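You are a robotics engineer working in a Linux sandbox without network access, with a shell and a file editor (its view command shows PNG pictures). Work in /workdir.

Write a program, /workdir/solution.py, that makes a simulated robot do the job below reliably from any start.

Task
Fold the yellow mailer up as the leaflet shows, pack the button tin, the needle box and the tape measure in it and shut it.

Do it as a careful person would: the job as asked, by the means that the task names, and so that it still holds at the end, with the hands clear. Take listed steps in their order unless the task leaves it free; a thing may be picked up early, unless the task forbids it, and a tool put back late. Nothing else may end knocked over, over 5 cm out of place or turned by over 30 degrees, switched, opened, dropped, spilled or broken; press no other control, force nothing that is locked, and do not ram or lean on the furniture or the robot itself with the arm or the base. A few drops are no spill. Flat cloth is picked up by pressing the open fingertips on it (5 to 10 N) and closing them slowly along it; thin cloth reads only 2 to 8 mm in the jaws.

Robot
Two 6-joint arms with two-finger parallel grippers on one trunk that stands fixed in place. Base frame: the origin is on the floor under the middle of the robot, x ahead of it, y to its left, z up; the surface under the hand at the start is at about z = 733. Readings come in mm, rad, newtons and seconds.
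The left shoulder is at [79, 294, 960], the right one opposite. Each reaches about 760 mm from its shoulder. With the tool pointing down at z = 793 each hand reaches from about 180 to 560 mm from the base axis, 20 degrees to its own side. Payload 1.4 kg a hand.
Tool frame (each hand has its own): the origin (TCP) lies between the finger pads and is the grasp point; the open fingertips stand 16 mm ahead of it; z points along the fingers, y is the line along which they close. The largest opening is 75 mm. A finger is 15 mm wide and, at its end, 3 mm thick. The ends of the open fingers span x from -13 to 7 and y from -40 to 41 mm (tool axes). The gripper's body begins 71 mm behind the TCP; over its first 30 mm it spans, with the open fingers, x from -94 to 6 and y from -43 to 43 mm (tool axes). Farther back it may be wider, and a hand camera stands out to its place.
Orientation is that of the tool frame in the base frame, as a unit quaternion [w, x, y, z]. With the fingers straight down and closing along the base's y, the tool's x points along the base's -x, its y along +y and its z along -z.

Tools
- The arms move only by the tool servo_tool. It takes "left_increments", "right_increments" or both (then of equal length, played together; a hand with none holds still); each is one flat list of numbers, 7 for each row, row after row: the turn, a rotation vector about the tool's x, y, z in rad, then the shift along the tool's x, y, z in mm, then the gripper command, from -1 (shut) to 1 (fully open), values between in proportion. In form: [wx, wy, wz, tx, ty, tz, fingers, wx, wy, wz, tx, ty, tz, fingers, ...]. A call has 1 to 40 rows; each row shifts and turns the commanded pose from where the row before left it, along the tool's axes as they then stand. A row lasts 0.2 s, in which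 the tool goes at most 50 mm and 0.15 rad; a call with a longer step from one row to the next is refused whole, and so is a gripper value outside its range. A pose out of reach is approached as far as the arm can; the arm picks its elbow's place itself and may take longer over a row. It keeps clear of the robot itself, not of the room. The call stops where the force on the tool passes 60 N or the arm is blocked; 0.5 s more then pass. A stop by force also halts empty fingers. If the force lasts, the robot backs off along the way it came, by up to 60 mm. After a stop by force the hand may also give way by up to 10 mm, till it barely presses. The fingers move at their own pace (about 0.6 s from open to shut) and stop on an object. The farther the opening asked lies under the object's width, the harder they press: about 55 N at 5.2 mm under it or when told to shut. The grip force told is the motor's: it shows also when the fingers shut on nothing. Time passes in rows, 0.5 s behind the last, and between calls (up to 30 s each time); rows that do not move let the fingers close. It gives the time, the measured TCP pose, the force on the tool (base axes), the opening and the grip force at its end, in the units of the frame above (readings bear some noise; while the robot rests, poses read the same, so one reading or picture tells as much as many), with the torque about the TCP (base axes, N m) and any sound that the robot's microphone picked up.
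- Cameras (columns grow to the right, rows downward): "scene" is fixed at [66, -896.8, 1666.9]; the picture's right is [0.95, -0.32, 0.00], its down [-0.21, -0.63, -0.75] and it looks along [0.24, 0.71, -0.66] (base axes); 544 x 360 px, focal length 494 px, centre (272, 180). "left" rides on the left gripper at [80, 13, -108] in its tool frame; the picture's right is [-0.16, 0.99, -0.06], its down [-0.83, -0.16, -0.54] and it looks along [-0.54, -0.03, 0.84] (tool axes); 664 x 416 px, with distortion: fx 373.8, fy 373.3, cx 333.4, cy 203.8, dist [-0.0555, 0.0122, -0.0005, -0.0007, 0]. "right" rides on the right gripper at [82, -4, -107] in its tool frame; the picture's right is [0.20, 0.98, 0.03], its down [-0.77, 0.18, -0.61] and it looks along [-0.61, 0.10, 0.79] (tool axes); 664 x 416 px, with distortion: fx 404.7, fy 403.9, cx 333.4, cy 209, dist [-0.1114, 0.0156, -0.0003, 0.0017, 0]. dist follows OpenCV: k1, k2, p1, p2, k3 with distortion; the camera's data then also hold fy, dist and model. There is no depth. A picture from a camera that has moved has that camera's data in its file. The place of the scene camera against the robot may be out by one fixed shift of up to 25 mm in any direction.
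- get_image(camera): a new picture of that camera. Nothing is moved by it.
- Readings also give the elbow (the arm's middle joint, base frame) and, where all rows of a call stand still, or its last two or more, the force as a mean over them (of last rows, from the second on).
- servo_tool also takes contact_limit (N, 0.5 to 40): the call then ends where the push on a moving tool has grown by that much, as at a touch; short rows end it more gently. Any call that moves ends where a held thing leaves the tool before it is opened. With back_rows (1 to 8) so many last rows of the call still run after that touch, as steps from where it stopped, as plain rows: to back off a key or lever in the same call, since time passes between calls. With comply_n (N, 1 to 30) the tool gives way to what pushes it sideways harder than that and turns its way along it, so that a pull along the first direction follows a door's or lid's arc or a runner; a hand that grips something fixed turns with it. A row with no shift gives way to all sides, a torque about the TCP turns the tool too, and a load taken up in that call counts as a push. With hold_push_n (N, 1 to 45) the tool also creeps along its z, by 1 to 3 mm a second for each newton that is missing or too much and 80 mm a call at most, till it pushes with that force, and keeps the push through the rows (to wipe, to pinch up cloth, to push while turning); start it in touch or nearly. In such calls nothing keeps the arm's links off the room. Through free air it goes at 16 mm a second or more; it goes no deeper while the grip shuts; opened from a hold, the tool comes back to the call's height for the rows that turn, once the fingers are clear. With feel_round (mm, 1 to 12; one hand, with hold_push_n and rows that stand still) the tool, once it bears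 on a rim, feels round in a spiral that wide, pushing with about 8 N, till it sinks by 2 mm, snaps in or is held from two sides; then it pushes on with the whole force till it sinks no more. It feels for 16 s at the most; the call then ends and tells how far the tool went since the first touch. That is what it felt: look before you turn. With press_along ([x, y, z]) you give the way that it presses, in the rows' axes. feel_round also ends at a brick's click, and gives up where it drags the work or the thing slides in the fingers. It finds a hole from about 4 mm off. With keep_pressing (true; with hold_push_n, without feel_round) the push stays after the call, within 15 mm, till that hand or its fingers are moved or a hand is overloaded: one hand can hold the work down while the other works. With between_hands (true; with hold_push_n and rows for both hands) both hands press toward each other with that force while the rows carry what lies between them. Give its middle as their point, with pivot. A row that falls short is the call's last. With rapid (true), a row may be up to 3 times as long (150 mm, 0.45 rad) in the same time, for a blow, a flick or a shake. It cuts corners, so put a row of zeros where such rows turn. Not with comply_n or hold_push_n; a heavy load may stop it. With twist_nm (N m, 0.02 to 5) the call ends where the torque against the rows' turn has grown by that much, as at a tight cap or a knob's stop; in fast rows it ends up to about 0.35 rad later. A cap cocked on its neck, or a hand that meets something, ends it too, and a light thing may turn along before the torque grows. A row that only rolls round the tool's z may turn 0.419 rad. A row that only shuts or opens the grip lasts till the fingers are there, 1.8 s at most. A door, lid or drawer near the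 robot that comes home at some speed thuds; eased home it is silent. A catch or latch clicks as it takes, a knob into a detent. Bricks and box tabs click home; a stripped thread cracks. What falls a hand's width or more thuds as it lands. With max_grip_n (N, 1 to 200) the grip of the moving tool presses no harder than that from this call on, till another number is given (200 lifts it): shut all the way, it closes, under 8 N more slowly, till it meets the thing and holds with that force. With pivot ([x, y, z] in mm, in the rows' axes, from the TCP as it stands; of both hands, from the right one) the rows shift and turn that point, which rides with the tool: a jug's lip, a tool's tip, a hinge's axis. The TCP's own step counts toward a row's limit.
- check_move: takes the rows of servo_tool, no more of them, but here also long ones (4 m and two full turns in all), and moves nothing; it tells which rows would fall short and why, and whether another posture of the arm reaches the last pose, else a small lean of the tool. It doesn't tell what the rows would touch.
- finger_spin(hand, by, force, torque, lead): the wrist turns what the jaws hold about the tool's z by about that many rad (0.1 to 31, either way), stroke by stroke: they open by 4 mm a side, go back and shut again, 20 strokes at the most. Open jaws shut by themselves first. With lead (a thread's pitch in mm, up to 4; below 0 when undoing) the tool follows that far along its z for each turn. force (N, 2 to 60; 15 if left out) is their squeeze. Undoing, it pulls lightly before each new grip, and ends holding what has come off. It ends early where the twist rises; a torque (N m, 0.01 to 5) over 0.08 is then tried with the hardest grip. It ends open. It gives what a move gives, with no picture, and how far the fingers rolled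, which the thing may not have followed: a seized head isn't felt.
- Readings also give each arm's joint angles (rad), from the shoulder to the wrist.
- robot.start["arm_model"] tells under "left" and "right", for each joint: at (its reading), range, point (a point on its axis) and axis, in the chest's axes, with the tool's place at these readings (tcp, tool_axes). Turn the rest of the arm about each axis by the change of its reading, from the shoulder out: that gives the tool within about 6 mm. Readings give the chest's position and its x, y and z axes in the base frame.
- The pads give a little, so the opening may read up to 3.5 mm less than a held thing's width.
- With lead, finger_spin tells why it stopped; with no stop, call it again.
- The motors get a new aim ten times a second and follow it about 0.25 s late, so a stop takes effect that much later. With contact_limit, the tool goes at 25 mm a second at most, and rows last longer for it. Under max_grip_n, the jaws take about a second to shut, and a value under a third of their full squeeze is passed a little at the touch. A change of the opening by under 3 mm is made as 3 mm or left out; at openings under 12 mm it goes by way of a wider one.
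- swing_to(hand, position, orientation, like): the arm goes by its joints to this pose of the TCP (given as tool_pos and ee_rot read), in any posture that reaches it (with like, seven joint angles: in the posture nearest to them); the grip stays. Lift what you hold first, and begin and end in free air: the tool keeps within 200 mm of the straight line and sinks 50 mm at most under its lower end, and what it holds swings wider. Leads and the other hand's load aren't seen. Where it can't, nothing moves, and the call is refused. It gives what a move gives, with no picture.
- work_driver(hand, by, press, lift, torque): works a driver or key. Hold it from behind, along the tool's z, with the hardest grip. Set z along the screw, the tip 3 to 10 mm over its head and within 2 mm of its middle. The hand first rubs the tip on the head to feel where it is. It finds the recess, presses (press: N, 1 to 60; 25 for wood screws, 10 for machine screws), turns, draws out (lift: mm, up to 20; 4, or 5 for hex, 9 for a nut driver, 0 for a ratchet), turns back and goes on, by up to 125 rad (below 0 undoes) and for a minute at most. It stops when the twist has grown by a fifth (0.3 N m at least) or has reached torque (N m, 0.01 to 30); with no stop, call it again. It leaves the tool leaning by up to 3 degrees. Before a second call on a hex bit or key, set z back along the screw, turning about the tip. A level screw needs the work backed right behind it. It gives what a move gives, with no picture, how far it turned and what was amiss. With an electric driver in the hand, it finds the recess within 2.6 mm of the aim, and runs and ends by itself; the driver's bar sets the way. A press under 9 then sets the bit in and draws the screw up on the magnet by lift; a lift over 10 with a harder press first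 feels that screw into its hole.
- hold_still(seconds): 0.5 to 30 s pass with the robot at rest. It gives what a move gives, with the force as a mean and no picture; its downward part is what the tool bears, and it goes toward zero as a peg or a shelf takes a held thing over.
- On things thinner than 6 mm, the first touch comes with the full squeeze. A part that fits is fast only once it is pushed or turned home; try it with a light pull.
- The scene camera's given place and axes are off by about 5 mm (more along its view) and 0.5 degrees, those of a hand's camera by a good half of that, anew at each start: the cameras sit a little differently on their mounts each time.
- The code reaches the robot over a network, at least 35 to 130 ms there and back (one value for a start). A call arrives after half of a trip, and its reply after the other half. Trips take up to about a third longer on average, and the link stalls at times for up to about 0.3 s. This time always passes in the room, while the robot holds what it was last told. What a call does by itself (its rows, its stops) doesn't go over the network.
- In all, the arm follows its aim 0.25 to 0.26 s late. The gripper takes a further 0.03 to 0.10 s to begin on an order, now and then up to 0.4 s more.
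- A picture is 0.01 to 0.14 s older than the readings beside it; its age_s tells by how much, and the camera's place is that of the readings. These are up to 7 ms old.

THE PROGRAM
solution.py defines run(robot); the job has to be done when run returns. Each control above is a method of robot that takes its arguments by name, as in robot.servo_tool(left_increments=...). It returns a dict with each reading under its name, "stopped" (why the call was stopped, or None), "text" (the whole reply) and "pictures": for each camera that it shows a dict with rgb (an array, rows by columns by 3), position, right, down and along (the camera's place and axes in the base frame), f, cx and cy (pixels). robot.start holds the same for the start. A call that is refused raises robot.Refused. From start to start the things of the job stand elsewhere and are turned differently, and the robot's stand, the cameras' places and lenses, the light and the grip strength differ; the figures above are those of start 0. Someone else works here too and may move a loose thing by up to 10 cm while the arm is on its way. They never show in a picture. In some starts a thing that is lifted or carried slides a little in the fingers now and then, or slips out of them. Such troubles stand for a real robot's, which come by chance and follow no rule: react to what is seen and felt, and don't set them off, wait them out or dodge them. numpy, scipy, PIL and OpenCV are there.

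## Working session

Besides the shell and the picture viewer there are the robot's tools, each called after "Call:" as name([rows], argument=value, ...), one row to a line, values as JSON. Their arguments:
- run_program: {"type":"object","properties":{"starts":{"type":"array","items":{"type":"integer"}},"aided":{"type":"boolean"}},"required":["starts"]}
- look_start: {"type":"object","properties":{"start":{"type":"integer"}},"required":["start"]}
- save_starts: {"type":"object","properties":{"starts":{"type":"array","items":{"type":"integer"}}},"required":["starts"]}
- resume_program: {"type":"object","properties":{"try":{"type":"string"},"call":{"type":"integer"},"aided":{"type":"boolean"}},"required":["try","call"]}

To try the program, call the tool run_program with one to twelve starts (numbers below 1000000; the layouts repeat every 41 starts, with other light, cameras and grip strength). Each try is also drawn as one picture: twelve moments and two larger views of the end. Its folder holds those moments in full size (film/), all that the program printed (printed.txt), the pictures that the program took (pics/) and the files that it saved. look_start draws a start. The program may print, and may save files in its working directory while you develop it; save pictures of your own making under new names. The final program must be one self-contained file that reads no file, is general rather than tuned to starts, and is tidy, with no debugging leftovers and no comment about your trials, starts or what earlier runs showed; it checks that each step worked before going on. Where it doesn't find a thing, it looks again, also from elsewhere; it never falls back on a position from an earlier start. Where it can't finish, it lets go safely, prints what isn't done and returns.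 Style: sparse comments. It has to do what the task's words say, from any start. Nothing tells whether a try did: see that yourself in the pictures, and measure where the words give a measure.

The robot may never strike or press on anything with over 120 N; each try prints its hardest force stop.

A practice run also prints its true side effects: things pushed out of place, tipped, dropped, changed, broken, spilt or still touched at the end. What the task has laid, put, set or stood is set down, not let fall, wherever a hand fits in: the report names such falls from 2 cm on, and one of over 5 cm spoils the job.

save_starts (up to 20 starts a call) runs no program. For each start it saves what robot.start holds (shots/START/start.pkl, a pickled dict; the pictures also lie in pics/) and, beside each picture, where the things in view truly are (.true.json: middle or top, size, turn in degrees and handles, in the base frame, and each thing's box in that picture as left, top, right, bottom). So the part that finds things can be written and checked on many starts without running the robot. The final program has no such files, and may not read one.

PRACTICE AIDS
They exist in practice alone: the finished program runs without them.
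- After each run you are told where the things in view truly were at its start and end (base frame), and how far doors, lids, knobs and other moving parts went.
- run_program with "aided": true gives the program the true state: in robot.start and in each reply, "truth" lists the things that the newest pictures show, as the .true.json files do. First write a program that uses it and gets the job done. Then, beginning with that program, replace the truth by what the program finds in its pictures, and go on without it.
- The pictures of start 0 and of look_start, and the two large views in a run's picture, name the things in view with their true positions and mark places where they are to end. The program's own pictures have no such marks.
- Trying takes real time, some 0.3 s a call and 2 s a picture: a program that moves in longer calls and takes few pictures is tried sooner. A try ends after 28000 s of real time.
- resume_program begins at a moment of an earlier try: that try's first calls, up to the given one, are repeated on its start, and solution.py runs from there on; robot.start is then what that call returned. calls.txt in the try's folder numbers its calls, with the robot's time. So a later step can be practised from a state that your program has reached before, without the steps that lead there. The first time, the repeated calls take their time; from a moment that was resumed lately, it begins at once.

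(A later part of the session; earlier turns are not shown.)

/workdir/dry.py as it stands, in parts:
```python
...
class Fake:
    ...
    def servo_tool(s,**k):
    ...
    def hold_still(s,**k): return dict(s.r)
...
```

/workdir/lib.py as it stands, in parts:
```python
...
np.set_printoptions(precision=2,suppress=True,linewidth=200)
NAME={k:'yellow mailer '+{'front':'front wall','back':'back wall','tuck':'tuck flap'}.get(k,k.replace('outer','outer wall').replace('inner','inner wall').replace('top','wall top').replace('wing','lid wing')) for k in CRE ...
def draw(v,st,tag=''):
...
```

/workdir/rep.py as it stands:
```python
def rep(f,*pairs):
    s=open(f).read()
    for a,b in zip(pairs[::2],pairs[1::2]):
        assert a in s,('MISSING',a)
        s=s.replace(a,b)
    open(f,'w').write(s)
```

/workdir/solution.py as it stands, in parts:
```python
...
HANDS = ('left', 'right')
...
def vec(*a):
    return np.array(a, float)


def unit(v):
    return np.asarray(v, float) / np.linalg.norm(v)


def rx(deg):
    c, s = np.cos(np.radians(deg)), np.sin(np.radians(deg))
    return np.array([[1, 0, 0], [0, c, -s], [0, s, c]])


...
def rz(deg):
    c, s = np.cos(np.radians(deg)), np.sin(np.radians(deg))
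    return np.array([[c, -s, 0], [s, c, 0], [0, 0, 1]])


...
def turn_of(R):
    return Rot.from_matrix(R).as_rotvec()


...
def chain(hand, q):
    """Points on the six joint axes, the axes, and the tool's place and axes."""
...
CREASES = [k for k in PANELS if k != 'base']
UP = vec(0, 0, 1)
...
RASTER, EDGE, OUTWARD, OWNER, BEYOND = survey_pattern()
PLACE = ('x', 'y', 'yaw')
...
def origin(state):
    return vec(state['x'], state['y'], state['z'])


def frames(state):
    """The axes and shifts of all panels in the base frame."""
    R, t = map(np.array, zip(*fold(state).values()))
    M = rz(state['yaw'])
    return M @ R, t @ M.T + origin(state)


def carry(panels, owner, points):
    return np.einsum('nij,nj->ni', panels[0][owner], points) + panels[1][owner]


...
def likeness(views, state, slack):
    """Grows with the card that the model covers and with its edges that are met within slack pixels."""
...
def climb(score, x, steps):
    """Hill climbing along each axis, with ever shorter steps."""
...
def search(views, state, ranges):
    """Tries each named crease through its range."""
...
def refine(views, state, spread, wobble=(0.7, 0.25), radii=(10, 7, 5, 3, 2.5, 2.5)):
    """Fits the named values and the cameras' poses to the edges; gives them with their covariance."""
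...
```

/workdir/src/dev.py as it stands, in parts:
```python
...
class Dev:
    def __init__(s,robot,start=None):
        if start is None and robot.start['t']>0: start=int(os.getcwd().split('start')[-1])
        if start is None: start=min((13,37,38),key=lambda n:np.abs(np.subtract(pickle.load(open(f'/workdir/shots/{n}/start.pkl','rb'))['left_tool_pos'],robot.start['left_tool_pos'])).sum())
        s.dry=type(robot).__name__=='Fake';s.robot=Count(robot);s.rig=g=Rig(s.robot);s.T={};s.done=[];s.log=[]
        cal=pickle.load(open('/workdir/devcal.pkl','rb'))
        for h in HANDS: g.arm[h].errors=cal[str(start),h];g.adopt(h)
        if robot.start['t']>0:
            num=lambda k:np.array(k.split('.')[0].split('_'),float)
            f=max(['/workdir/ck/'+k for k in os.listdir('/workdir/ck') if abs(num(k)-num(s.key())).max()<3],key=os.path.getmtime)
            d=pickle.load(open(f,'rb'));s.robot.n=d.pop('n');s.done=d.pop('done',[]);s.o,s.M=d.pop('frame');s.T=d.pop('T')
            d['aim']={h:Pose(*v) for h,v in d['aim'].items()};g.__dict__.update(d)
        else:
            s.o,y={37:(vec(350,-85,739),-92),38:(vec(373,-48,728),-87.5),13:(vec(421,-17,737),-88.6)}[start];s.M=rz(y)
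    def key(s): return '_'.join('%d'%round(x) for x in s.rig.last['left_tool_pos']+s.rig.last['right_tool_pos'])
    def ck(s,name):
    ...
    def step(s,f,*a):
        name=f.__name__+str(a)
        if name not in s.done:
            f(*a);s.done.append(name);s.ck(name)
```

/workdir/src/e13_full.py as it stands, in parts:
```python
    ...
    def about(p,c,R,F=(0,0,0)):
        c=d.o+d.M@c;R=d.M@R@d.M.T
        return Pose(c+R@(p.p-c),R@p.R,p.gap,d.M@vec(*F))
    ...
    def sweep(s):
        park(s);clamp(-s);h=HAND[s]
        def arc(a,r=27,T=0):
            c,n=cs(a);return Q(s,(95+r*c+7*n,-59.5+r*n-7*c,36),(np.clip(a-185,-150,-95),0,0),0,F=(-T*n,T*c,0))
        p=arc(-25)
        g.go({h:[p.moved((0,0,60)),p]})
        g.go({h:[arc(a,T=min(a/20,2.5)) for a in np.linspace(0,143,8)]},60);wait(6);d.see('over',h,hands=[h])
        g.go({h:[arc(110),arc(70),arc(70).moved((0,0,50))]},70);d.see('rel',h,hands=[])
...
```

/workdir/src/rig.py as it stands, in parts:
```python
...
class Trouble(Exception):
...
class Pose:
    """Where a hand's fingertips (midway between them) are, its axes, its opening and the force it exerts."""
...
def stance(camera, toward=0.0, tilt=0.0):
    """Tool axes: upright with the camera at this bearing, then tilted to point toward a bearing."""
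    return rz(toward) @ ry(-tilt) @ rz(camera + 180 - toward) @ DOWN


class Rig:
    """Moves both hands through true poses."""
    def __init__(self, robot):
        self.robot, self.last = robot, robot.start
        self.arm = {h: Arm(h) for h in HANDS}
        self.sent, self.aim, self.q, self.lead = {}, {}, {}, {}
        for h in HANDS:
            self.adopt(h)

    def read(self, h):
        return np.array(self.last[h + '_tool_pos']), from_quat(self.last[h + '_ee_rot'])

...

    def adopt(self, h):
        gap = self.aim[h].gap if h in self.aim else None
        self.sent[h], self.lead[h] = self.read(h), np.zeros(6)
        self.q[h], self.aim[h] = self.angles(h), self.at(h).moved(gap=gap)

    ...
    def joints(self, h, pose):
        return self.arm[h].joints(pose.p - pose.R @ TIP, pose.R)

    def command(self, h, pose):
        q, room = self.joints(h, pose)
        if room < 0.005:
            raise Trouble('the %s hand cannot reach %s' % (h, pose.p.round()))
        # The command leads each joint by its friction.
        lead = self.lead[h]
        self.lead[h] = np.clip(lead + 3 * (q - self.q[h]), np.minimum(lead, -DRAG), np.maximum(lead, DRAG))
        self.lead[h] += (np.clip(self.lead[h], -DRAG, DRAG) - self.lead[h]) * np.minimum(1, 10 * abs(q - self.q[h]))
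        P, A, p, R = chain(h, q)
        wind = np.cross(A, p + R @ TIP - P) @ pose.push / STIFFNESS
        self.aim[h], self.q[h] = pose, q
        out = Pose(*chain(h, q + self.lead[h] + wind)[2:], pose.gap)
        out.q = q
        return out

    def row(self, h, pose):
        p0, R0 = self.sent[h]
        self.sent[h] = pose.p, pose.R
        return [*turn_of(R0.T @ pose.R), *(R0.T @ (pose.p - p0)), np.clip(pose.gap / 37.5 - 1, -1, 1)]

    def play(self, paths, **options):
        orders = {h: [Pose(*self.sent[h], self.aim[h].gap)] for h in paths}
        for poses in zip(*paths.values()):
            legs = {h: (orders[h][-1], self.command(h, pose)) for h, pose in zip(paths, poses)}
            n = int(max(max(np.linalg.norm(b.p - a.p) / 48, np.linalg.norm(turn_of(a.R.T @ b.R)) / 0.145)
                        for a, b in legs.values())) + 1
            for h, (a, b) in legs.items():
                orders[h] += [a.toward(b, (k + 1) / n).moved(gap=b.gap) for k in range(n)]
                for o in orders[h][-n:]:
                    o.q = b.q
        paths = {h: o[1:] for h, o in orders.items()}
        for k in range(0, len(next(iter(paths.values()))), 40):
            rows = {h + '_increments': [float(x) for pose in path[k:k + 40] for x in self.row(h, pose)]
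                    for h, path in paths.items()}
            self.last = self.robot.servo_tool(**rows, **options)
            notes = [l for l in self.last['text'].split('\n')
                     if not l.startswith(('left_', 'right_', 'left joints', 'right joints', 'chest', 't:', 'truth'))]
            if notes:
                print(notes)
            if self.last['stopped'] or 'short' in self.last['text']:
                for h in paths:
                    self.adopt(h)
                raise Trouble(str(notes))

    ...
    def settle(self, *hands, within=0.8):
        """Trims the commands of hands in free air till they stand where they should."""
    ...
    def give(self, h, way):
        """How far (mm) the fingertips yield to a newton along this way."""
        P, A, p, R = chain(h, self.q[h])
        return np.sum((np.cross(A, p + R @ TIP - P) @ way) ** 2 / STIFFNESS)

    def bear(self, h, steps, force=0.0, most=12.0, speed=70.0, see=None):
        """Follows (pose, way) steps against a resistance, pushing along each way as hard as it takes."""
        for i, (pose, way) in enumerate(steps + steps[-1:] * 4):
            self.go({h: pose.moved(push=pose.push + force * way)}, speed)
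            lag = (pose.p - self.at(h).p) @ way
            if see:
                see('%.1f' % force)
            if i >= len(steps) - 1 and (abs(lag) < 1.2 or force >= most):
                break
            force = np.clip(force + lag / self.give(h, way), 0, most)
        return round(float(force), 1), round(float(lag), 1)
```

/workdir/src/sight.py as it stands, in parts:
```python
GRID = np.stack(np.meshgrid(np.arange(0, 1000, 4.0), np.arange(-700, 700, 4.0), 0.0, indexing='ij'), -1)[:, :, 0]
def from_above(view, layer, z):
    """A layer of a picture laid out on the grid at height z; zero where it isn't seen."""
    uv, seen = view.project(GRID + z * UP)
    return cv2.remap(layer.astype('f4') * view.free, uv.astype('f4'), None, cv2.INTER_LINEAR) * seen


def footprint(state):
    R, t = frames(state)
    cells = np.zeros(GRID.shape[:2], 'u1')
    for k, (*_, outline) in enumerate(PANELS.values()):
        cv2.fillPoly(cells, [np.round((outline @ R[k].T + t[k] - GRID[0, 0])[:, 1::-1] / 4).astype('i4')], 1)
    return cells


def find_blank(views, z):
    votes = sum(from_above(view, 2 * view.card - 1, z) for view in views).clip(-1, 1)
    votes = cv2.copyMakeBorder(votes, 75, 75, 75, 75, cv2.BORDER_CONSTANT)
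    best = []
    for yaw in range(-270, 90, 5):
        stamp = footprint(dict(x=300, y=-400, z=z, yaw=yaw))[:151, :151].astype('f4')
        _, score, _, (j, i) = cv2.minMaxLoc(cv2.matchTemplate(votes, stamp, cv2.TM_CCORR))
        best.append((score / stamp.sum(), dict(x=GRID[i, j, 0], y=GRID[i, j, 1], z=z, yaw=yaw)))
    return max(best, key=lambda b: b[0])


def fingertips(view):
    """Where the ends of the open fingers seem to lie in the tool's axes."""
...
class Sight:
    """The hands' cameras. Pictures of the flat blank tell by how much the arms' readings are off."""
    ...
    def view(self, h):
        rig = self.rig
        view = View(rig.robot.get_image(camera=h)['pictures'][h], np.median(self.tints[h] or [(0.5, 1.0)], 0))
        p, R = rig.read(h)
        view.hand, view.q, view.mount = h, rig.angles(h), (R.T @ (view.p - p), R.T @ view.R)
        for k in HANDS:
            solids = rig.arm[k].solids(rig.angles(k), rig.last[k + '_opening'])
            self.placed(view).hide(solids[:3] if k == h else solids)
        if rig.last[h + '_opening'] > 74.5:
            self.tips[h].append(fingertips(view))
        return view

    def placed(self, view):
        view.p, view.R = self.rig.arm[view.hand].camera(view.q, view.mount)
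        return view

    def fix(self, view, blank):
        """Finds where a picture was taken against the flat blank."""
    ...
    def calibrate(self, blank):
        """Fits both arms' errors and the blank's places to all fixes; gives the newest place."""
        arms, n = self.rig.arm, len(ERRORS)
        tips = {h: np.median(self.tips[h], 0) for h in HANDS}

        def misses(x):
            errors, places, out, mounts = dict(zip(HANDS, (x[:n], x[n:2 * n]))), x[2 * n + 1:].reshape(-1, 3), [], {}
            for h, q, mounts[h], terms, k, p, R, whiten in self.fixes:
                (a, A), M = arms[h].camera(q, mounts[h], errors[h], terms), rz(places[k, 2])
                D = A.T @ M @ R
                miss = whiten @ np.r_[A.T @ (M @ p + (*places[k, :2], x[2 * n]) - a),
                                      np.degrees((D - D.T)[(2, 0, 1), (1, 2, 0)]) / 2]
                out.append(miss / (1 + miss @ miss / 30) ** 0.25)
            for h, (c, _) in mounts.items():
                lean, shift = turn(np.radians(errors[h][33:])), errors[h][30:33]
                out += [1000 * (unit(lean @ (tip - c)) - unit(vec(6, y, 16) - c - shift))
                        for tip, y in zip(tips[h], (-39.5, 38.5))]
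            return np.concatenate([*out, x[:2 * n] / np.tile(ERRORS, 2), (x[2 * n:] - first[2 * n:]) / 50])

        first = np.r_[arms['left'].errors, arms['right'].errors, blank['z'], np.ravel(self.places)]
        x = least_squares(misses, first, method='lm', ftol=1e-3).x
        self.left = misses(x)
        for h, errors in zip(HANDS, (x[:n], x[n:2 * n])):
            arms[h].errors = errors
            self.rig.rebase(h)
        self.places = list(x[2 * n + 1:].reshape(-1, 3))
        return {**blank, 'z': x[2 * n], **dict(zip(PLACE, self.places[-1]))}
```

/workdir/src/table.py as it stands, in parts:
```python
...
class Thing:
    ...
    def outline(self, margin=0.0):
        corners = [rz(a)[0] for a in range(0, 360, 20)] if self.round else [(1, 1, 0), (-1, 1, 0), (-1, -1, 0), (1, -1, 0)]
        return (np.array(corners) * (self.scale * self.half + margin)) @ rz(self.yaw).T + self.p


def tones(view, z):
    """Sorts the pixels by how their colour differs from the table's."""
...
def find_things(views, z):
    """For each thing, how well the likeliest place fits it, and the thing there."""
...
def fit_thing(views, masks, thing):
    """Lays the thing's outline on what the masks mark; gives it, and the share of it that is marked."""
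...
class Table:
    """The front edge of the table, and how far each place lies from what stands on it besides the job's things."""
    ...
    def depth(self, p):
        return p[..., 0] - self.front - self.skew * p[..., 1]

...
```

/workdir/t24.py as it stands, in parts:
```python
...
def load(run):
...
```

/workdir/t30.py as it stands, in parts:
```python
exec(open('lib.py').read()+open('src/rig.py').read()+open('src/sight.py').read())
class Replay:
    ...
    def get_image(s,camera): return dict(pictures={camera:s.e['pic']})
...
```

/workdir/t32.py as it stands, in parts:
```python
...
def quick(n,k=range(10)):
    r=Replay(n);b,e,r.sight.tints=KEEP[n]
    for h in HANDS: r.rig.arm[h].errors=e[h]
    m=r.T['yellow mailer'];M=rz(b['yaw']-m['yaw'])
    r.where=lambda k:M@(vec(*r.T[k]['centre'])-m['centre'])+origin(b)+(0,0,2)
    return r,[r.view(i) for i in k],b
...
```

```bash
cd /workdir && mkdir -p old && cp src/rig.py old/rig_e13.py && python3 - <<'E'
from rep import rep
s=open('src/rig.py').read()
a=s.index('    def play(');b=s.index('    def go(')
s=s[:a]+'''    def orders(self, paths):
        orders = {h: [Pose(*self.sent[h], self.aim[h].gap)] for h in paths}
        for poses in zip(*paths.values()):
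            legs = {h: (orders[h][-1], self.command(h, pose)) for h, pose in zip(paths, poses)}
            n = int(max(max(np.linalg.norm(b.p - a.p) / 48, np.linalg.norm(turn_of(a.R.T @ b.R)) / 0.145)
                        for a, b in legs.values())) + 1
            for h, (a, b) in legs.items():
                orders[h] += [a.toward(b, (k + 1) / n).moved(gap=b.gap) for k in range(n)]
        return {h: o[1:] for h, o in orders.items()}

    def play(self, paths, **options):
        sent, gaps = dict(self.sent), {h: self.aim[h].gap for h in paths}
        try:
            orders = self.orders(paths)
            for k in range(0, max(map(len, orders.values())), 40):
                rows = {h + '_increments': [float(x) for pose in o[k:k + 40] for x in self.row(h, pose)]
                        for h, o in orders.items()}
                self.hear(self.robot.servo_tool(**rows, **options))
                sent, gaps = dict(self.sent), {h: o[:k + 40][-1].gap for h, o in orders.items()}
                if self.last['stopped'] or 'short' in self.last['text']:
                    sent.update({h: self.read(h) for h in paths})
                    gaps = {h: o[k].gap for h, o in orders.items()}
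                    raise Trouble('a move was cut short: %s' % self.last['stopped'])
        except (Trouble, self.robot.Refused) as why:
            self.sent = sent
            for h in paths:
                self.adopt(h, gaps[h])
            raise Trouble(str(why))

    def hear(self, reply):
        self.last = reply
        self.clicks += reply['text'].count('click')

    def wait(self, seconds):
        self.hear(self.robot.hold_still(seconds=seconds))

'''+s[b:]
a=s.index('    def bear(')
s=s[:a]+'''    def bear(self, h, steps, force=0.0, most=12.0, speed=70.0):
        """Follows (pose, way) steps against a resistance, pushing along each way as hard as it takes."""
        for i, (pose, way) in enumerate(steps + steps[-1:] * 4):
            self.go({h: pose.moved(push=pose.push + force * way)}, speed)
            lag = (pose.p - self.at(h).p) @ way
            if i >= len(steps) - 1 and (abs(lag) < 1.2 or force >= most):
                break
            force = np.clip(force + lag / self.give(h, way), 0, most)
        return force
'''
open('src/rig.py','w').write(s)
rep('src/rig.py','''        self.sent, self.aim, self.q, self.lead = {}, {}, {}, {}
        for h in HANDS:
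            self.adopt(h)
''','''        self.sent, self.aim, self.q, self.lead, self.clicks = {h: self.read(h) for h in HANDS}, {}, {}, {}, 0
        for h in HANDS:
            self.adopt(h, self.last[h + '_opening'])
''','''    def adopt(self, h):
        gap = self.aim[h].gap if h in self.aim else None
        self.sent[h], self.lead[h] = self.read(h), np.zeros(6)
''','''    def adopt(self, h, gap):
        self.lead[h] = np.zeros(6)
''','''    def command(self, h, pose):''','''    def reaches(self, h, *poses):
        """Whether the arm takes these poses with room to spare, clear of the robot's chest."""
        for pose in poses:
            q, room = self.joints(h, pose)
            if room < 0.1:
                return False
            solids = self.arm[h].solids(q, pose.gap)
            corners = np.concatenate(solids[:4] + solids[-2:])
            if ((corners[:, 0] < 165) & (corners[:, 2] < 915)).any():
                return False
        return True

    def command(self, h, pose):''','''        out = Pose(*chain(h, q + self.lead[h] + wind)[2:], pose.gap)
        out.q = q
        return out
''','''        return Pose(*chain(h, q + self.lead[h] + wind)[2:], pose.gap)
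''')
rep('src/sight.py','''        self.left = misses(x)
''','''        good = np.linalg.norm(misses(x)[:6 * len(self.fixes)].reshape(-1, 6), axis=1) < 6.5
        self.fixes = [fix for fix, ok in zip(self.fixes, good) if ok]
''','''        return {**blank, 'z': x[2 * n], **dict(zip(PLACE, self.places[-1]))}
''','''        blank = {**blank, 'z': x[2 * n], **dict(zip(PLACE, self.places[-1]))}
        return blank if good.all() else self.calibrate(blank)

    def study(self, views, blank):
        """Takes in pictures of the blank at one place; gives that place, or None if too few of them agree."""
        before = list(self.fixes)
        self.places.append([blank[k] for k in PLACE])
        for _ in range(2):
            self.fixes = list(before)
            count = sum(self.fix(self.placed(view), blank) for view in views)
            blank = self.calibrate(blank)
        kept = [fix[0] for fix in self.fixes if fix[4] == len(self.places) - 1]
        if len(kept) > 0.8 * count and all(kept.count(h) >= 3 for h in HANDS):
            return blank
        self.fixes = before
        self.calibrate(blank)
''')
E
cat > src/bench.py <<'E'


HAND = {1: 'right', -1: 'left'}
WORK = 405
OVERVIEW = [((140, -90, 170), (-90, 0, 0), 75), ((260, -40, 300), (-160, 40, 20), 0), ((410, -60, 290), (-180, 130, 20), 0),
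            ((420, -190, 290), (-50, 20, 20), 0), ((350, -110, 300), (10, 60, 30), 0), ((230, -20, 300), (0, 100, 10), 75)]
STUDY = [((120, -50, 120), (0, 100, 38), 75), ((110, -40, 190), (-20, 130, 35), 0), ((120, 40, 200), (-10, 180, 35), 75),
         ((80, 40, 120), (0, 175, 25), 0), ((140, 20, 110), (-45, 0, 0), 75), ((200, 0, 110), (-60, 160, 30), 0),
         ((70, 60, 100), (-90, 180, 35), 75), ((150, 60, 100), (-90, 180, 10), 0), ((115, -40, 110), (-90, 90, 27), 75),
         ((130, 20, 170), (-110, 75, 30), 0), ((110, -60, 120), (-135, 0, 0), 75), ((130, -20, 130), (-90, 90, 15), 0)]


def wrap(deg):
    return (deg + 180) % 360 - 180


def cs(deg):
    return np.cos(np.radians(deg)), np.sin(np.radians(deg))


class Bench:
    """The mailer and the hands about it. A side is 1 for the right hand and -1 for the left. Poses are given for
    the right hand, in the mailer's frame (x to its right, y toward its lid), and mirrored for the left."""

    def __init__(self, robot):
        self.rig = Rig(robot)
        self.sight = Sight(self.rig)
        self.box = dict(x=WORK, y=0, z=730, yaw=-90, **dict.fromkeys(CREASES, 0.0))
        self.table, self.things = None, {}

    def way(self, s, *v):
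        return rz(self.box['yaw']) @ (vec(s, 1, 1) * v)

    def pose(self, s, p, axes, gap=0, pad=(0, 0, 0), push=(0, 0, 0)):
        """With pad, p is the place of the fingertip that lies on that side."""
        R = stance(*axes) if isinstance(axes, tuple) else axes
        R = rz(self.box['yaw']) @ (vec(s, 1, 1)[:, None] * R * vec(1, s, 1))
        shift = R[:, 1] * np.sign(R[:, 1] @ self.way(s, *pad)) * gap / 2
        return Pose(origin(self.box) + self.way(s, *p) - shift, R, gap, self.way(s, *push))

    def fixed(self, s, p, axes, gap):
        """A pose about the middle of the work place, wherever the mailer lies."""
        pose, R = self.pose(s, p, axes, gap), rz(-90 - self.box['yaw'])
        return Pose(vec(WORK, 0, self.box['z']) + R @ (pose.p - origin(self.box)), R @ pose.R, gap)

    def swung(self, pose, pivot, R, push=(0, 0, 0)):
        M = rz(self.box['yaw'])
        pivot, R = origin(self.box) + M @ pivot, M @ R @ M.T
        return Pose(pivot + R @ (pose.p - pivot), R @ pose.R, pose.gap, M @ push)

    def aim(self, s):
        return self.rig.aim[HAND[s]]

    def at(self, s):
        return self.rig.at(HAND[s])

    def go(self, ways, speed=120.0, rest=0, **options):
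        self.rig.go({HAND[s]: way for s, way in ways.items()}, speed, rest, **options)

    def grip(self, s, gap=0, force=200):
        self.rig.play({HAND[s]: [self.aim(s).moved(gap=gap)] * (8 if force < 50 else 4)}, max_grip_n=force)
        return self.at(s).gap

    def lift(self, s, z=100):
        aim = self.aim(s)
        if aim.push.any() or aim.p[2] < self.box['z'] + z - 1:
            self.go({s: [aim.moved(), aim.moved(max(0, self.box['z'] + z - aim.p[2]) * UP)]})

    def let_go(self, s, gap=30):
        self.go({s: self.at(s).moved(gap=self.aim(s).gap)}, rest=2)
        free = self.aim(s).moved(gap=max(gap, self.aim(s).gap))
        self.go({s: [free, free, free.moved(-50 * free.R[:, 2])]}, max_grip_n=200)

    def park(self, *sides):
        for s in sides:
            self.lift(s)
        self.go({s: self.fixed(s, (170, -50, 150), (-90, 180, 15), 75) for s in sides}, 180)

    def views(self, *sides):
        self.rig.wait(0.5)
        return [self.sight.view(HAND[s]) for s in sides]

    def tour(self, stops):
        views = []
        for s in HAND:
            self.lift(s)
        for stop in stops:
            self.go({s: self.fixed(s, *stop) for s in HAND}, 200)
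            views += self.views(*HAND)
        return views

    def match(self, views, state, ranges, slack):
        loose = {k: 1.0 if state[k] == 0 else 3.0 for k in CREASES}
        place = dict(x=slack, y=slack, yaw=slack / 2)
        state = search(views, state, ranges)
        rough = refine(views, state, {**place, **dict.fromkeys(ranges, 6.0)}, radii=(14, 10, 7, 5)).state
        return refine(views, search(views, rough, ranges), {**place, **loose, **dict.fromkeys(ranges, 6.0)},
                      radii=(7, 5, 3, 2.5))

    def look(self, sides, ranges={}):
        """Updates the mailer's place, and the named creases within their ranges, from these hands' cameras."""
        views = self.views(*sides)
        fit = self.match(views, self.box, ranges, 4.0)
        if fit.share < 0.7:
            def moved(d):
                return {**fit.state, **{k: self.box[k] + x for k, x in zip(PLACE, d * (1, 1, 0.6))}}
            shift = climb(lambda d: likeness(views, moved(d), 0), np.zeros(3), (16, 6, 2))
            fit = max(fit, self.match(views, moved(shift), ranges, 6.0), key=lambda f: f.met * f.share)
        if fit.share < 0.45 or fit.met < 25:
            raise Trouble('the mailer is not as expected')
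        self.box.update({k: fit.state[k] for k in (*PLACE, *ranges)})
        return fit

    def find_mailer(self, ranges={}):
        self.park(*HAND)
        try:
            self.look(HAND, ranges)
        except Trouble:
            views = self.tour(OVERVIEW)
            self.box.update(find_blank(views, self.box)[1])
            self.box.update({k: v for k, v in self.match(views, self.box, ranges, 10).state.items() if k in PLACE})
            self.park(*HAND)
            self.look(HAND, ranges)
E
cat > src/setup.py <<'E'


MIDDLE = vec(0, 62, 0)


def placed_at(box, middle, yaw):
    x, y, _ = middle - rz(yaw) @ MIDDLE
    return {**box, 'x': x, 'y': y, 'yaw': yaw}


def partway(a, b, t):
    ends = [origin(box) + rz(box['yaw']) @ MIDDLE for box in (a, b)]
    return placed_at(a, ends[0] + t * (ends[1] - ends[0]), a['yaw'] + t * wrap(b['yaw'] - a['yaw']))


def swept(a, b):
    return np.concatenate([carry(frames(partway(a, b, t)), OWNER[::2], EDGE[::2]) for t in np.linspace(0, 1, 30)])


class Setup(Bench):
    """Finds everything, clears the work place and slides the mailer about."""

    def survey(self):
        for _ in range(3):
            views = self.tour(OVERVIEW + STUDY[::2])
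            score, blank = find_blank(views[:2 * len(OVERVIEW)], self.box)
            blank = score > 0.5 and self.sight.study(views, blank)
            if blank:
                self.box = blank
                found = find_things([self.sight.placed(view) for view in views], blank['z'])
                self.things = {name: thing for name, (score, thing) in found.items() if score > 0.45}
                self.table = Table(views, blank, self.things.values())
                if len(self.things) == len(THINGS):
                    return
        raise Trouble('not found: ' + (', '.join(set(THINGS) - set(self.things)) if self.table else 'the mailer'))

    def study(self):
        for _ in range(2):
            blank = self.sight.study(self.tour(STUDY[::-1]), self.box)
            if blank:
                self.box = blank
                return
            self.find_mailer()
        raise Trouble('the pictures of the blank disagree')

    def berth(self, x):
        """The mailer squared up before the robot, as far ahead up to x as there is room for it."""
        for x in np.arange(x, 300, -5.0):
            goal = {**self.box, 'x': x, 'y': 0.0, 'yaw': -90.0}
            edges = carry(frames(goal), OWNER, EDGE)
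            if self.table.room(edges[edges[:, 2] < goal['z'] + 80]) > 24:
                break
        return goal

    def route(self, goal):
        """Places by which the mailer gets to a goal without touching anything fixed."""
        for x in np.arange(goal['x'] + 62, 330, -5.0):
            if self.table.room(vec(x, 0, 0)) > 265:
                break
        stops = [self.box, *(placed_at(goal, vec(x, 0, 0), box['yaw']) for box in (self.box, goal)), goal]
        needed = min(18, self.table.room(swept(self.box, self.box)) - 3, self.table.room(swept(goal, goal)) - 3)
        skip = next((k for k in (3, 2) if self.table.room(swept(self.box, stops[k])) >= needed), 1)
        return stops[skip:]

    def stroke(self, goal, press):
        """Slides the mailer to a place under the fingertips."""
        start, spin = self.box, wrap(goal['yaw'] - self.box['yaw'])
        flat = start['back'] < 10
        across = rz(-90 - spin / 2 - start['yaw']) @ vec(85, 0, 0) if flat else vec(135, 0, 0)
        centre = vec(0, 30 if flat else -20, 2)
        stages = [partway(start, goal, t) for t in np.linspace(0, 1, 7)]

        def track(s, spot):
            points = [origin(box) + rz(box['yaw']) @ spot for box in stages]
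            for tilt, toward in ((15, 120), (25, 120), (5, 150), (15, 180), (35, 130), (45, 130)):
                R = self.fixed(s, spot, (toward - 200, toward, tilt), 0).R
                path = [Pose(p, R, 0, press * (0.4 * unit(p - before + 1e-6) - UP))
                        for before, p in zip(points, points[1:])]
                path = [Pose(points[0], R, 0, -press * UP), *path]
                if self.rig.reaches(HAND[s], *path[::3], path[0].moved(60 * UP)):
                    return path

        paths = {s: track(s, centre + s * across) for s in HAND}
        if not all(paths.values()):
            s = 1 if start['y'] < 0 else -1
            paths = {s: track(s, centre)}
            if not paths[s]:
                raise Trouble('the mailer is out of reach')
        self.go({s: [path[0].moved(60 * UP), path[0].moved(8 * UP)] for s, path in paths.items()})
        self.go({s: path[0] for s, path in paths.items()}, 30)
        self.go(paths, 60, rest=2)
        self.go({s: [self.at(s).moved(gap=0), self.at(s).moved(60 * UP, 0)] for s in paths})
        self.box = dict(goal)

    def slide(self, x):
        for n in range(10):
            goal = self.berth(x)
            stops = self.route(goal)
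            self.clear(np.concatenate([swept(a, b) for a, b in zip([self.box] + stops, stops)]))
            if np.linalg.norm(origin(goal) - origin(self.box)) < 9 + n and abs(wrap(self.box['yaw'] + 90)) < 3 + n / 2:
                self.box['yaw'] = wrap(self.box['yaw'] + 90) - 90
                return
            self.find_mailer()
            stop = self.route(goal)[0]
            self.stroke(partway(self.box, stop, 1 / (abs(wrap(stop['yaw'] - self.box['yaw'])) // 65 + 1)), 4.0)
            self.find_mailer()
        raise Trouble('the mailer will not slide into place')

    def in_the_way(self, p, sweep):
        return (abs(p[1]) < 365 - 0.8 * max(0, p[0] - 520)
                or np.linalg.norm(sweep[:, :2] - p[:2], axis=1).min() < 65)

    def clear(self, sweep):
        for _ in range(8):
            names = [name for name, thing in self.things.items() if self.in_the_way(thing.p, sweep)]
            if not names:
                return
            self.put_aside(max(names, key=lambda name: abs(self.things[name].p[1])), sweep)
        raise Trouble('the work place cannot be cleared')

    def grasp_at(self, thing, bearing, tilt, lean=0):
        gap = min(75, 2 * thing.half[1] + 26)
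        R = rz(bearing) @ rx(lean) @ stance(0, 180, tilt)
        return Pose(thing.p + (6 + gap / 2 * abs(R[2, 1])) * UP, R, gap)

    def grasps(self, thing, tilts, leans=(0, 12, -12, 22, -22)):
        """The ways to take a thing, best first: side, the camera's bearing, tilt and pose."""
        others = np.concatenate([t.outline() for t in self.things.values() if t.name != thing.name]
                                + [[t.p] for t in self.things.values() if t.name != thing.name])
        options = []
        for s in HAND:
            home = np.degrees(np.arctan2(-300 * s - thing.p[1], 60 - thing.p[0]))
            for bearing in home + np.arange(-105, 106, 15) if thing.round else (thing.yaw, thing.yaw + 180):
                for rank, tilt in enumerate(tilts):
                    for lean in leans:
                        pose = self.grasp_at(thing, bearing, tilt, lean)
                        near = abs((others - thing.p) @ rz(bearing))[:, :2] - (24, pose.gap / 2 + 12)
                        cost = (abs(wrap(bearing - home)) / 90 + rank + abs(lean) / 3 + s * thing.p[1] / 30
                                + max(0, 8 - near.max(1).min()))
                        options.append((cost, s, bearing, tilt, pose))
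        return (option[1:] for option in sorted(options, key=lambda o: o[0])
                if self.rig.reaches(HAND[option[1]], option[4], option[4].moved(75 * UP)))

    def sighted(self, thing, views):
        masks = [~tones(view, self.box['z']).bare & (view.card == 0) for view in views]
        score, seen = find_things(views, self.box['z'])[thing.name]
        seen, share = fit_thing(views, masks, seen if score > 0.45 else thing)
        return seen if share > 0.85 else None

    def seek(self, name):
        for stops in (OVERVIEW, OVERVIEW[::-1]):
            score, self.things[name] = find_things(self.tour(stops), self.box['z'])[name]
            if score > 0.45:
                return self.park(*HAND)
        raise Trouble('the %s is not to be found' % name)

    def pick(self, name, plan):
        """Takes a thing in the way that plan chooses for it as it is last seen; gives that choice."""
        for _ in range(6):
            thing = self.things[name]
            choice = plan(thing)
            if not choice:
                return None
            s, pose = choice[:2]
            self.park(-s)
            self.lift(s)
            self.go({s: pose.moved(75 * UP)}, 180)
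            seen = self.sighted(thing, self.views(s))
            if not seen:
                self.seek(name)
                continue
            self.things[name], twist = seen, 0 if seen.round else wrap(2 * (seen.yaw - thing.yaw)) / 2
            if np.linalg.norm(seen.p - thing.p) > 10 or abs(twist) > 8:
                continue
            pose = Pose(pose.p + seen.p - thing.p, rz(twist) @ pose.R, pose.gap)
            self.go({s: [pose.moved(40 * UP), pose]}, 70)
            if self.at(s).p[2] < pose.p[2] + 7:
                self.rig.settle(HAND[s], within=1.5)
                if abs(self.grip(s, force=14) / (2 * seen.half[1]) - 0.97) < 0.2:
                    return choice
            self.grip(s, pose.gap)
            self.lift(s)
        raise Trouble('the %s cannot be picked up' % name)

    def put_aside(self, name, sweep):
        """Sets a thing down beside the work place, turned so that it is easy to take again."""
        spots = [vec(x, y * s, self.box['z']) for x in range(260, 560, 20) for y in range(385, 560, 20) for s in HAND]
        spots = [p for p in spots if self.table.depth(p) > 70 and self.table.room(p) > 90
                 and np.linalg.norm(sweep[:, :2] - p[:2], axis=1).min() > 80
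                 and all(np.linalg.norm(t.p - p) > 100 for t in self.things.values() if t.name != name)]

        def plan(thing):
            for s, _, tilt, pose in self.grasps(thing, (20, 30, 10, 40, 0, -10)):
                for p in sorted(spots, key=lambda p: np.linalg.norm(p - thing.p) + 2 * abs(p[0] - 400))[:60]:
                    home = np.degrees(np.arctan2(-300 * s - p[1], 60 - p[0]))
                    down = self.grasp_at(Thing(name, p), home, tilt).moved(gap=0)
                    if self.rig.reaches(HAND[s], down):
                        return s, pose, down, Thing(name, p, home)

        choice = self.pick(name, plan)
        if not choice:
            raise Trouble('the %s is out of reach' % name)
        s, pose, down, self.things[name] = choice
        try:
            self.go({s: [self.aim(s).moved(36 * UP), down.moved(36 * UP), down.moved(8 * UP)]}, 100)
            self.go({s: down.moved(push=-2 * UP)}, 30)
        except Trouble as why:
            print(name + ':', why)
        self.grip(s, pose.gap)
        self.lift(s, 80)
        seen = self.sighted(self.things[name], self.views(s))
        if seen:
            self.things[name] = seen
        else:
            self.seek(name)
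E
python3 - <<'E'
from rep import rep
rep('src/sight.py',"def find_blank(views, z):\n    votes = sum(from_above(view, 2 * view.card - 1, z)","def find_blank(views, box):\n    votes = sum(from_above(view, 2 * view.card - 1, box['z'])",
"footprint(dict(x=300, y=-400, z=z, yaw=yaw))","footprint({**box, 'x': 300, 'y': -400, 'yaw': yaw})",
"dict(x=GRID[i, j, 0], y=GRID[i, j, 1], z=z, yaw=yaw)","{**box, 'x': GRID[i, j, 0], 'y': GRID[i, j, 1], 'yaw': yaw}")
E
cat > src/job.py <<'E'


class Job(Setup):
    def steps(self):
        return [(self.survey,), (self.slide, WORK), (self.study,)]
E
cat > src/dev2.py <<'E'


import pickle,os,sys,io,traceback,time
np.set_printoptions(precision=1,suppress=True,linewidth=200)
NAME={k:'yellow mailer '+{'front':'front wall','back':'back wall','tuck':'tuck flap'}.get(k,k.replace('outer','outer wall').replace('inner','inner wall').replace('top','wall top').replace('wing','lid wing')) for k in CREASES}
SHORT=lambda k:''.join({'left':'L','right':'R','front':'f','back':'b','ear':'E','outer':'o','inner':'i','top':'t','wing':'W'}.get(w,w) for w in k.split())
I=lambda v:'('+','.join('%d'%round(x) for x in v)+')'
LOG=open('log.txt','w',1)
def log(*a): print(*a,file=LOG)
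class Spy:
    def __init__(s,robot): s.r=robot;s.n=0;s.start=robot.start;s.Refused=robot.Refused;s.T={};s.told={};s.off=None;s.t=0
    def __getattr__(s,k):
        def f(**kw):
            s.n+=1;r=getattr(s.r,k)(**kw);s.t=r.get('t',s.t)
            if k=='get_image': s.T.update({t['name']:t for t in r.get('truth') or []})
            else:
                notes=[l for l in r['text'].split('\n') if l and not l.startswith(('left_','right_','left joints','right joints','chest','t:','truth'))]
                if notes: log('  !',s.n,str(notes)[:250])
            return r
        return f
def dump(o,f):
    class P(pickle.Pickler):
        def persistent_id(s,x): return 'robot' if isinstance(x,Spy) else x.__name__ if isinstance(x,type) and globals().get(x.__name__) is x else None
    with open(f,'wb') as h: P(h).dump(o)
def undump(f,spy):
    class U(pickle.Unpickler):
        def persistent_load(s,x): return spy if x=='robot' else globals()[x]
    return U(open(f,'rb')).load()
def tell(j,tag,est=()):
    spy=j.rig.robot;T=spy.T;m=T.get('yellow mailer');o=[]
    for k in CREASES:
        a=T.get(NAME[k],{}).get('now')
        if k in est: o.append('%s=%s~%.0f'%(SHORT(k),'' if a is None else '%.0f'%a,j.box[k]));spy.told[k]=a or 0
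        elif a is not None and abs(a-spy.told.get(k,0))>1.9: o.append('%s=%.0f'%(SHORT(k),a));spy.told[k]=a
    b=vec(*(j.box[k] for k in PLACE));o.append('box'+I(b))
    if m:
        e=b-(*m['centre'][:2],m['yaw']);e[2]=wrap(e[2])
        if tag in('survey','study'): spy.off=e
        o.append('err'+I(e-(0 if spy.off is None else spy.off))+(' tilt%d'%m['tilt'] if m['tilt'] else ''))
    for s,h in HAND.items():
        e=(j.at(s).p-j.aim(s).p)@rz(j.box['yaw'])
        if np.linalg.norm(e)>3.5 or j.aim(s).push.any(): o.append('%s e%s P%s g%.0f'%(h[0],I(e),I(j.aim(s).push@rz(j.box['yaw'])),j.at(s).gap))
    log('%4d %4ds %s:'%(spy.n,spy.t,tag),*o)
def peek(j,tag,*cams):
    if j.rig.robot.T:
        for c in cams or('scene',): j.rig.robot.get_image(camera=c)
        tell(j,tag)
look0,go0,sighted0,bear0=Bench.look,Bench.go,Setup.sighted,Rig.bear
def look(j,sides,ranges={},**k):
    tag=sys._getframe(1).f_code.co_name;before=dict(j.box);views0=j.views;got=[]
    j.views=lambda *s:got.extend(views0(*s)) or got[-len(s):]
    try: fit=look0(j,sides,ranges,**k);tag+=' %d %.2f'%(fit.met,fit.share);return fit
    except Trouble: tag+=' FAILED';raise
    finally:
        del j.views;tell(j,tag,ranges)
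        dump(dict(before=before,after=dict(j.box),ranges=ranges,T=j.rig.robot.T,off=j.rig.robot.off,tints=j.sight.tints,views=[dict(hand=v.hand,p=v.p,R=v.R,f=v.f,c=v.c,dist=v.dist,free=np.packbits(v.free>0)) for v in got]),'look%04d.pkl'%j.rig.robot.n)
def go(j,*a,**k):
    f=sys._getframe(1);go0(j,*a,**k)
    if f.f_code.co_name in TRACE: peek(j,'  %s+%d'%(f.f_code.co_name,f.f_lineno-f.f_code.co_firstlineno),*CAMS)
def sighted(j,thing,views):
    r=sighted0(j,thing,views);t=j.rig.robot.T.get(thing.name);log('%4d  '%j.rig.robot.n,thing.name,I(thing.p),'seen',r and I([*r.p,r.yaw]),t and 'true'+I([*(t['centre']+j.rig.robot.off*(1,1,0)),t['yaw'],t['tilt']]));return r
def bear(g,*a,**k):
    r=bear0(g,*a,**k);log('      bear %.1f'%r);return r
Bench.look,Bench.go,Setup.sighted,Rig.bear=look,go,sighted,bear
print0=print
def print(*a,**k): print0(*a,**k) if 'file' in k else print0('  >>',*a,file=LOG)
def run(robot):
    spy=Spy(robot);start=os.getcwd().split('start')[-1].split('_')[0];done=0;t0=time.time()
    key=lambda r:np.r_[r['left_tool_pos'],r['right_tool_pos'],r['t']]
    if robot.start['t']>0:
        f=min(('/workdir/ck2/'+k for k in os.listdir('/workdir/ck2') if k.split('_')[0]==start),key=lambda k:abs(np.array(k[:-4].split('_')[1:],float)-key(robot.start)).sum())
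        j,done,d=undump(f,spy);spy.__dict__.update(d);log('resumed',f,key(robot.start))
    else: j=Job(spy)
    try:
        for i,(step,*args) in enumerate(j.steps()):
            if i<done: continue
            name=step.__name__;j.perform(step,*args) if hasattr(j,'perform') else step(*args)
            j.rig.wait(.5);tell(j,name);log('CK',i,name,*args,'call',spy.n);os.makedirs('/workdir/ck2',exist_ok=True)
            dump((j,i+1,{k:spy.__dict__[k] for k in('n','T','told','off')}),'/workdir/ck2/%s_%s.pkl'%(start,'_'.join('%.1f'%x for x in key(j.rig.last))))
            if i==STOP: break
    except Exception: log(traceback.format_exc()[-700:]);peek(j,'end','left','right','scene')
    log('real %ds'%(time.time()-t0))
E
cat > b.sh <<'E'
# b.sh [STOP [TRACE [CAMS]]] dev build; b.sh final
P="kin cam arm box rig track sight table bench setup walls pack lid job"
for k in $P; do [ -f src/$k.py ] && cat src/$k.py; done > solution.py
[ "$1" = final ] || { cat src/dev2.py; echo "STOP=${1:-99};TRACE='$2'.split();CAMS='${3:-scene}'.split()"; } >> solution.py
python3 -m py_compile solution.py
E
cat > lg.sh <<'E'
# lg.sh [start glob] [grep pattern] : logs of the newest run
n=$(ls runs | tail -1 | cut -c1-3); for d in runs/${n}_start${1:-*}; do echo "== $d"; grep -E "${2:-.}" $d/log.txt | cut -c1-230; done
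E
sh b.sh
df -h /workdir | tail -1; du -sh runs
```

```text
/dev/vda        252G  3.3G   78G   5% /
1.8G	runs
```

Call:
run_program(starts=[0,7], aided=true)

```text
start 0: the program ran to its end; ended at 9 s after 15 calls; force stops 0; side effects: none; picture: runs/066_start0/film.png
truly, at the start (base frame, mm): yellow mailer middle [418.0, -3.0, 735.0], turned -28.0 degrees; button tin middle [293.0, 209.0, 746.0], turned -171.0 degrees; yellow mailer inside top [420.0, 1.0, 736.0], turned -28.0 degrees; needle box middle [635.0, 321.0, 744.0], turned 172.0 degrees; tape measure middle [477.0, -244.0, 743.0], turned -159.0 degrees; yellow mailer left lid wing middle [404.0, 200.0, 735.0], turned to 0.0 degrees (shut 90.0, open 0.0); yellow mailer left back ear middle [351.0, 129.0, 735.0], turned to 0.0 degrees (shut 90.0, open 0.0); yellow mailer left wall top middle [279.0, 70.0, 735.0], turned to 0.0 degrees (shut 90.0, open 0.0); yellow mailer left inner wall middle [252.0, 84.0, 735.0], turned to 0.0 degrees (shut 90.0, open 0.0); yellow mailer left outer wall middle [306.0, 56.0, 735.0], turned to -0.0 degrees (shut 90.0, open 0.0); yellow mailer front wall middle [378.0, -79.0, 735.0], turned to 0.0 degrees (shut 90.0, open 0.0); yellow mailer left front ear middle [271.0, -22.0, 735.0], turned to -0.0 degrees (shut 90.0, open 0.0); yellow mailer lid middle [498.0, 149.0, 735.0], turned to -0.0 degrees (shut 90.0, open 0.0); yellow mailer back wall middle [458.0, 74.0, 735.0], turned to -0.0 degrees (shut 90.0, open 0.0); yellow mailer tuck flap middle [536.0, 221.0, 735.0], turned to -0.0 degrees (shut 90.0, open 0.0); yellow mailer right front ear middle [485.0, -135.0, 735.0], turned to -0.0 degrees (shut 90.0, open 0.0)
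truly, at the end (base frame, mm): yellow mailer middle [418.0, -3.0, 735.0], turned -28.0 degrees; needle box middle [635.0, 321.0, 744.0], turned 172.0 degrees; yellow mailer tuck flap middle [536.0, 221.0, 735.0], turned to -0.0 degrees (shut 90.0, open 0.0)
truly, parts that move: yellow mailer left lid wing turns from 90 (shut) to 0 (open) degrees: 0 at the start, 0 to 0 on the way, 0 at the end; yellow mailer left back ear turns from 90 (shut) to 0 (open) degrees: 0 at the start, 0 to 0 on the way, 0 at the end; yellow mailer left wall top turns from 90 (shut) to 0 (open) degrees: 0 at the start, 0 to 0 on the way, 0 at the end; yellow mailer left inner wall turns from 90 (shut) to 0 (open) degrees: 0 at the start, 0 to 0 on the way, 0 at the end; yellow mailer left outer wall turns from 90 (shut) to 0 (open) degrees: -0 at the start, -0 to -0 on the way, -0 at the end; yellow mailer front wall turns from 90 (shut) to 0 (open) degrees: 0 at the start, 0 to 0 on the way, 0 at the end; yellow mailer left front ear turns from 90 (shut) to 0 (open) degrees: -0 at the start, -0 to -0 on the way, -0 at the end; yellow mailer lid turns from 90 (shut) to 0 (open) degrees: -0 at the start, -0 to -0 on the way, -0 at the end

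start 7: the program ran to its end; ended at 11 s after 15 calls; force stops 0; side effects: none; picture: runs/066_start7/film.png
truly, at the start (base frame, mm): yellow mailer middle [553.0, -67.0, 728.0], turned 76.0 degrees; button tin middle [671.0, -401.0, 738.0], turned -22.0 degrees; yellow mailer inside top [549.0, -66.0, 729.0], turned 76.0 degrees; needle box middle [584.0, 292.0, 736.0], turned -95.0 degrees; tape measure middle [413.0, 263.0, 736.0], turned -35.0 degrees; yellow mailer right lid wing middle [411.0, 79.0, 728.0], turned to 0.0 degrees (shut 90.0, open 0.0); yellow mailer tuck flap middle [308.0, -5.0, 728.0], turned to -0.0 degrees (shut 90.0, open 0.0); yellow mailer lid middle [386.0, -25.0, 728.0], turned to -0.0 degrees (shut 90.0, open 0.0); yellow mailer right back ear middle [500.0, 71.0, 728.0], turned to 0.0 degrees (shut 90.0, open 0.0); yellow mailer back wall middle [469.0, -46.0, 728.0], turned to -0.0 degrees (shut 90.0, open 0.0); yellow mailer left lid wing middle [359.0, -128.0, 728.0], turned to 0.0 degrees (shut 90.0, open 0.0); yellow mailer right wall top middle [591.0, 85.0, 728.0], turned to 0.0 degrees (shut 90.0, open 0.0); yellow mailer right outer wall middle [584.0, 55.0, 728.0], turned to -0.0 degrees (shut 90.0, open 0.0); yellow mailer right inner wall middle [599.0, 115.0, 728.0], turned to 0.0 degrees (shut 90.0, open 0.0); yellow mailer left inner wall middle [507.0, -248.0, 728.0], turned to 0.0 degrees (shut 90.0, open 0.0); yellow mailer left back ear middle [441.0, -163.0, 728.0], turned to 0.0 degrees (shut 90.0, open 0.0)
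truly, at the end (base frame, mm): yellow mailer middle [553.0, -67.0, 728.0], turned 76.0 degrees; button tin middle [671.0, -401.0, 738.0], turned -22.0 degrees; yellow mailer inside top [549.0, -66.0, 729.0], turned 76.0 degrees; needle box middle [584.0, 292.0, 736.0], turned -95.0 degrees; tape measure middle [413.0, 263.0, 736.0], turned -35.0 degrees; yellow mailer left inner wall middle [507.0, -248.0, 728.0], turned to 0.0 degrees (shut 90.0, open 0.0); yellow mailer left wall top middle [514.0, -219.0, 728.0], turned to 0.0 degrees (shut 90.0, open 0.0); yellow mailer left back ear middle [441.0, -163.0, 728.0], turned to 0.0 degrees (shut 90.0, open 0.0); yellow mailer left lid wing middle [359.0, -128.0, 728.0], turned to 0.0 degrees (shut 90.0, open 0.0); yellow mailer left outer wall middle [522.0, -189.0, 728.0], turned to -0.0 degrees (shut 90.0, open 0.0)
truly, parts that move: yellow mailer right lid wing turns from 90 (shut) to 0 (open) degrees: 0 at the start, 0 to 0 on the way, 0 at the end; yellow mailer tuck flap turns from 90 (shut) to 0 (open) degrees: -0 at the start, -0 to -0 on the way, -0 at the end; yellow mailer lid turns from 90 (shut) to 0 (open) degrees: -0 at the start, -0 to -0 on the way, -0 at the end; yellow mailer right back ear turns from 90 (shut) to 0 (open) degrees: 0 at the start, 0 to 0 on the way, 0 at the end; yellow mailer back wall turns from 90 (shut) to 0 (open) degrees: -0 at the start, -0 to -0 on the way, -0 at the end; yellow mailer left lid wing turns from 90 (shut) to 0 (open) degrees: 0 at the start, 0 to 0 on the way, 0 at the end; yellow mailer right wall top turns from 90 (shut) to 0 (open) degrees: 0 at the start, 0 to 0 on the way, 0 at the end; yellow mailer right outer wall turns from 90 (shut) to 0 (open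) degrees: -0 at the start, -0 to -0 on the way, -0 at the end
```

```bash
cd /workdir && sh lg.sh
```

```text
== runs/066_start0
~~~~^^^^^^^^^^^^^^^^^^^^^^^^^^^^^^^^^^^^^^^^^^^^^^
  File "solution.py", line 1215, in go
    f=sys._getframe(1);go0(j,*a,**k)
                       ~~~^^^^^^^^^^
  File "solution.py", line 872, in go
    self.rig.go({HAND[s]: way for s, way in ways.items()}, speed, rest, **options)
    ~~~~~~~~~~~^^^^^^^^^^^^^^^^^^^^^^^^^^^^^^^^^^^^^^^^^^^^^^^^^^^^^^^^^^^^^^^^^^^
  File "solution.py", line 387, in go
    self.play({h: p[1:] + p[-1:] * rest for h, p in paths.items()}, **options)
    ~~~~~~~~~^^^^^^^^^^^^^^^^^^^^^^^^^^^^^^^^^^^^^^^^^^^^^^^^^^^^^^^^^^^^^^^^^
  File "solution.py", line 367, in play
    raise Trouble(str(why))
<run_path>.Trouble: the right hand cannot reach [ 304. -413. 1020.]
  15    9s end: box(405,0,-90) err(-13,3,-62)
real 12s
== runs/066_start7
~~~~^^^^^^^^^^^^^^^^^^^^^^^^^^^^^^^^^^^^^^^^^^^^^^
  File "solution.py", line 1215, in go
    f=sys._getframe(1);go0(j,*a,**k)
                       ~~~^^^^^^^^^^
  File "solution.py", line 872, in go
    self.rig.go({HAND[s]: way for s, way in ways.items()}, speed, rest, **options)
    ~~~~~~~~~~~^^^^^^^^^^^^^^^^^^^^^^^^^^^^^^^^^^^^^^^^^^^^^^^^^^^^^^^^^^^^^^^^^^^
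  File "solution.py", line 387, in go
    self.play({h: p[1:] + p[-1:] * rest for h, p in paths.items()}, **options)
    ~~~~~~~~~^^^^^^^^^^^^^^^^^^^^^^^^^^^^^^^^^^^^^^^^^^^^^^^^^^^^^^^^^^^^^^^^^
  File "solution.py", line 367, in play
    raise Trouble(str(why))
<run_path>.Trouble: the right hand cannot reach [ 304. -413. 1020.]
  15   10s end: box(405,0,-90) err(-148,67,-166)
real 13s
```

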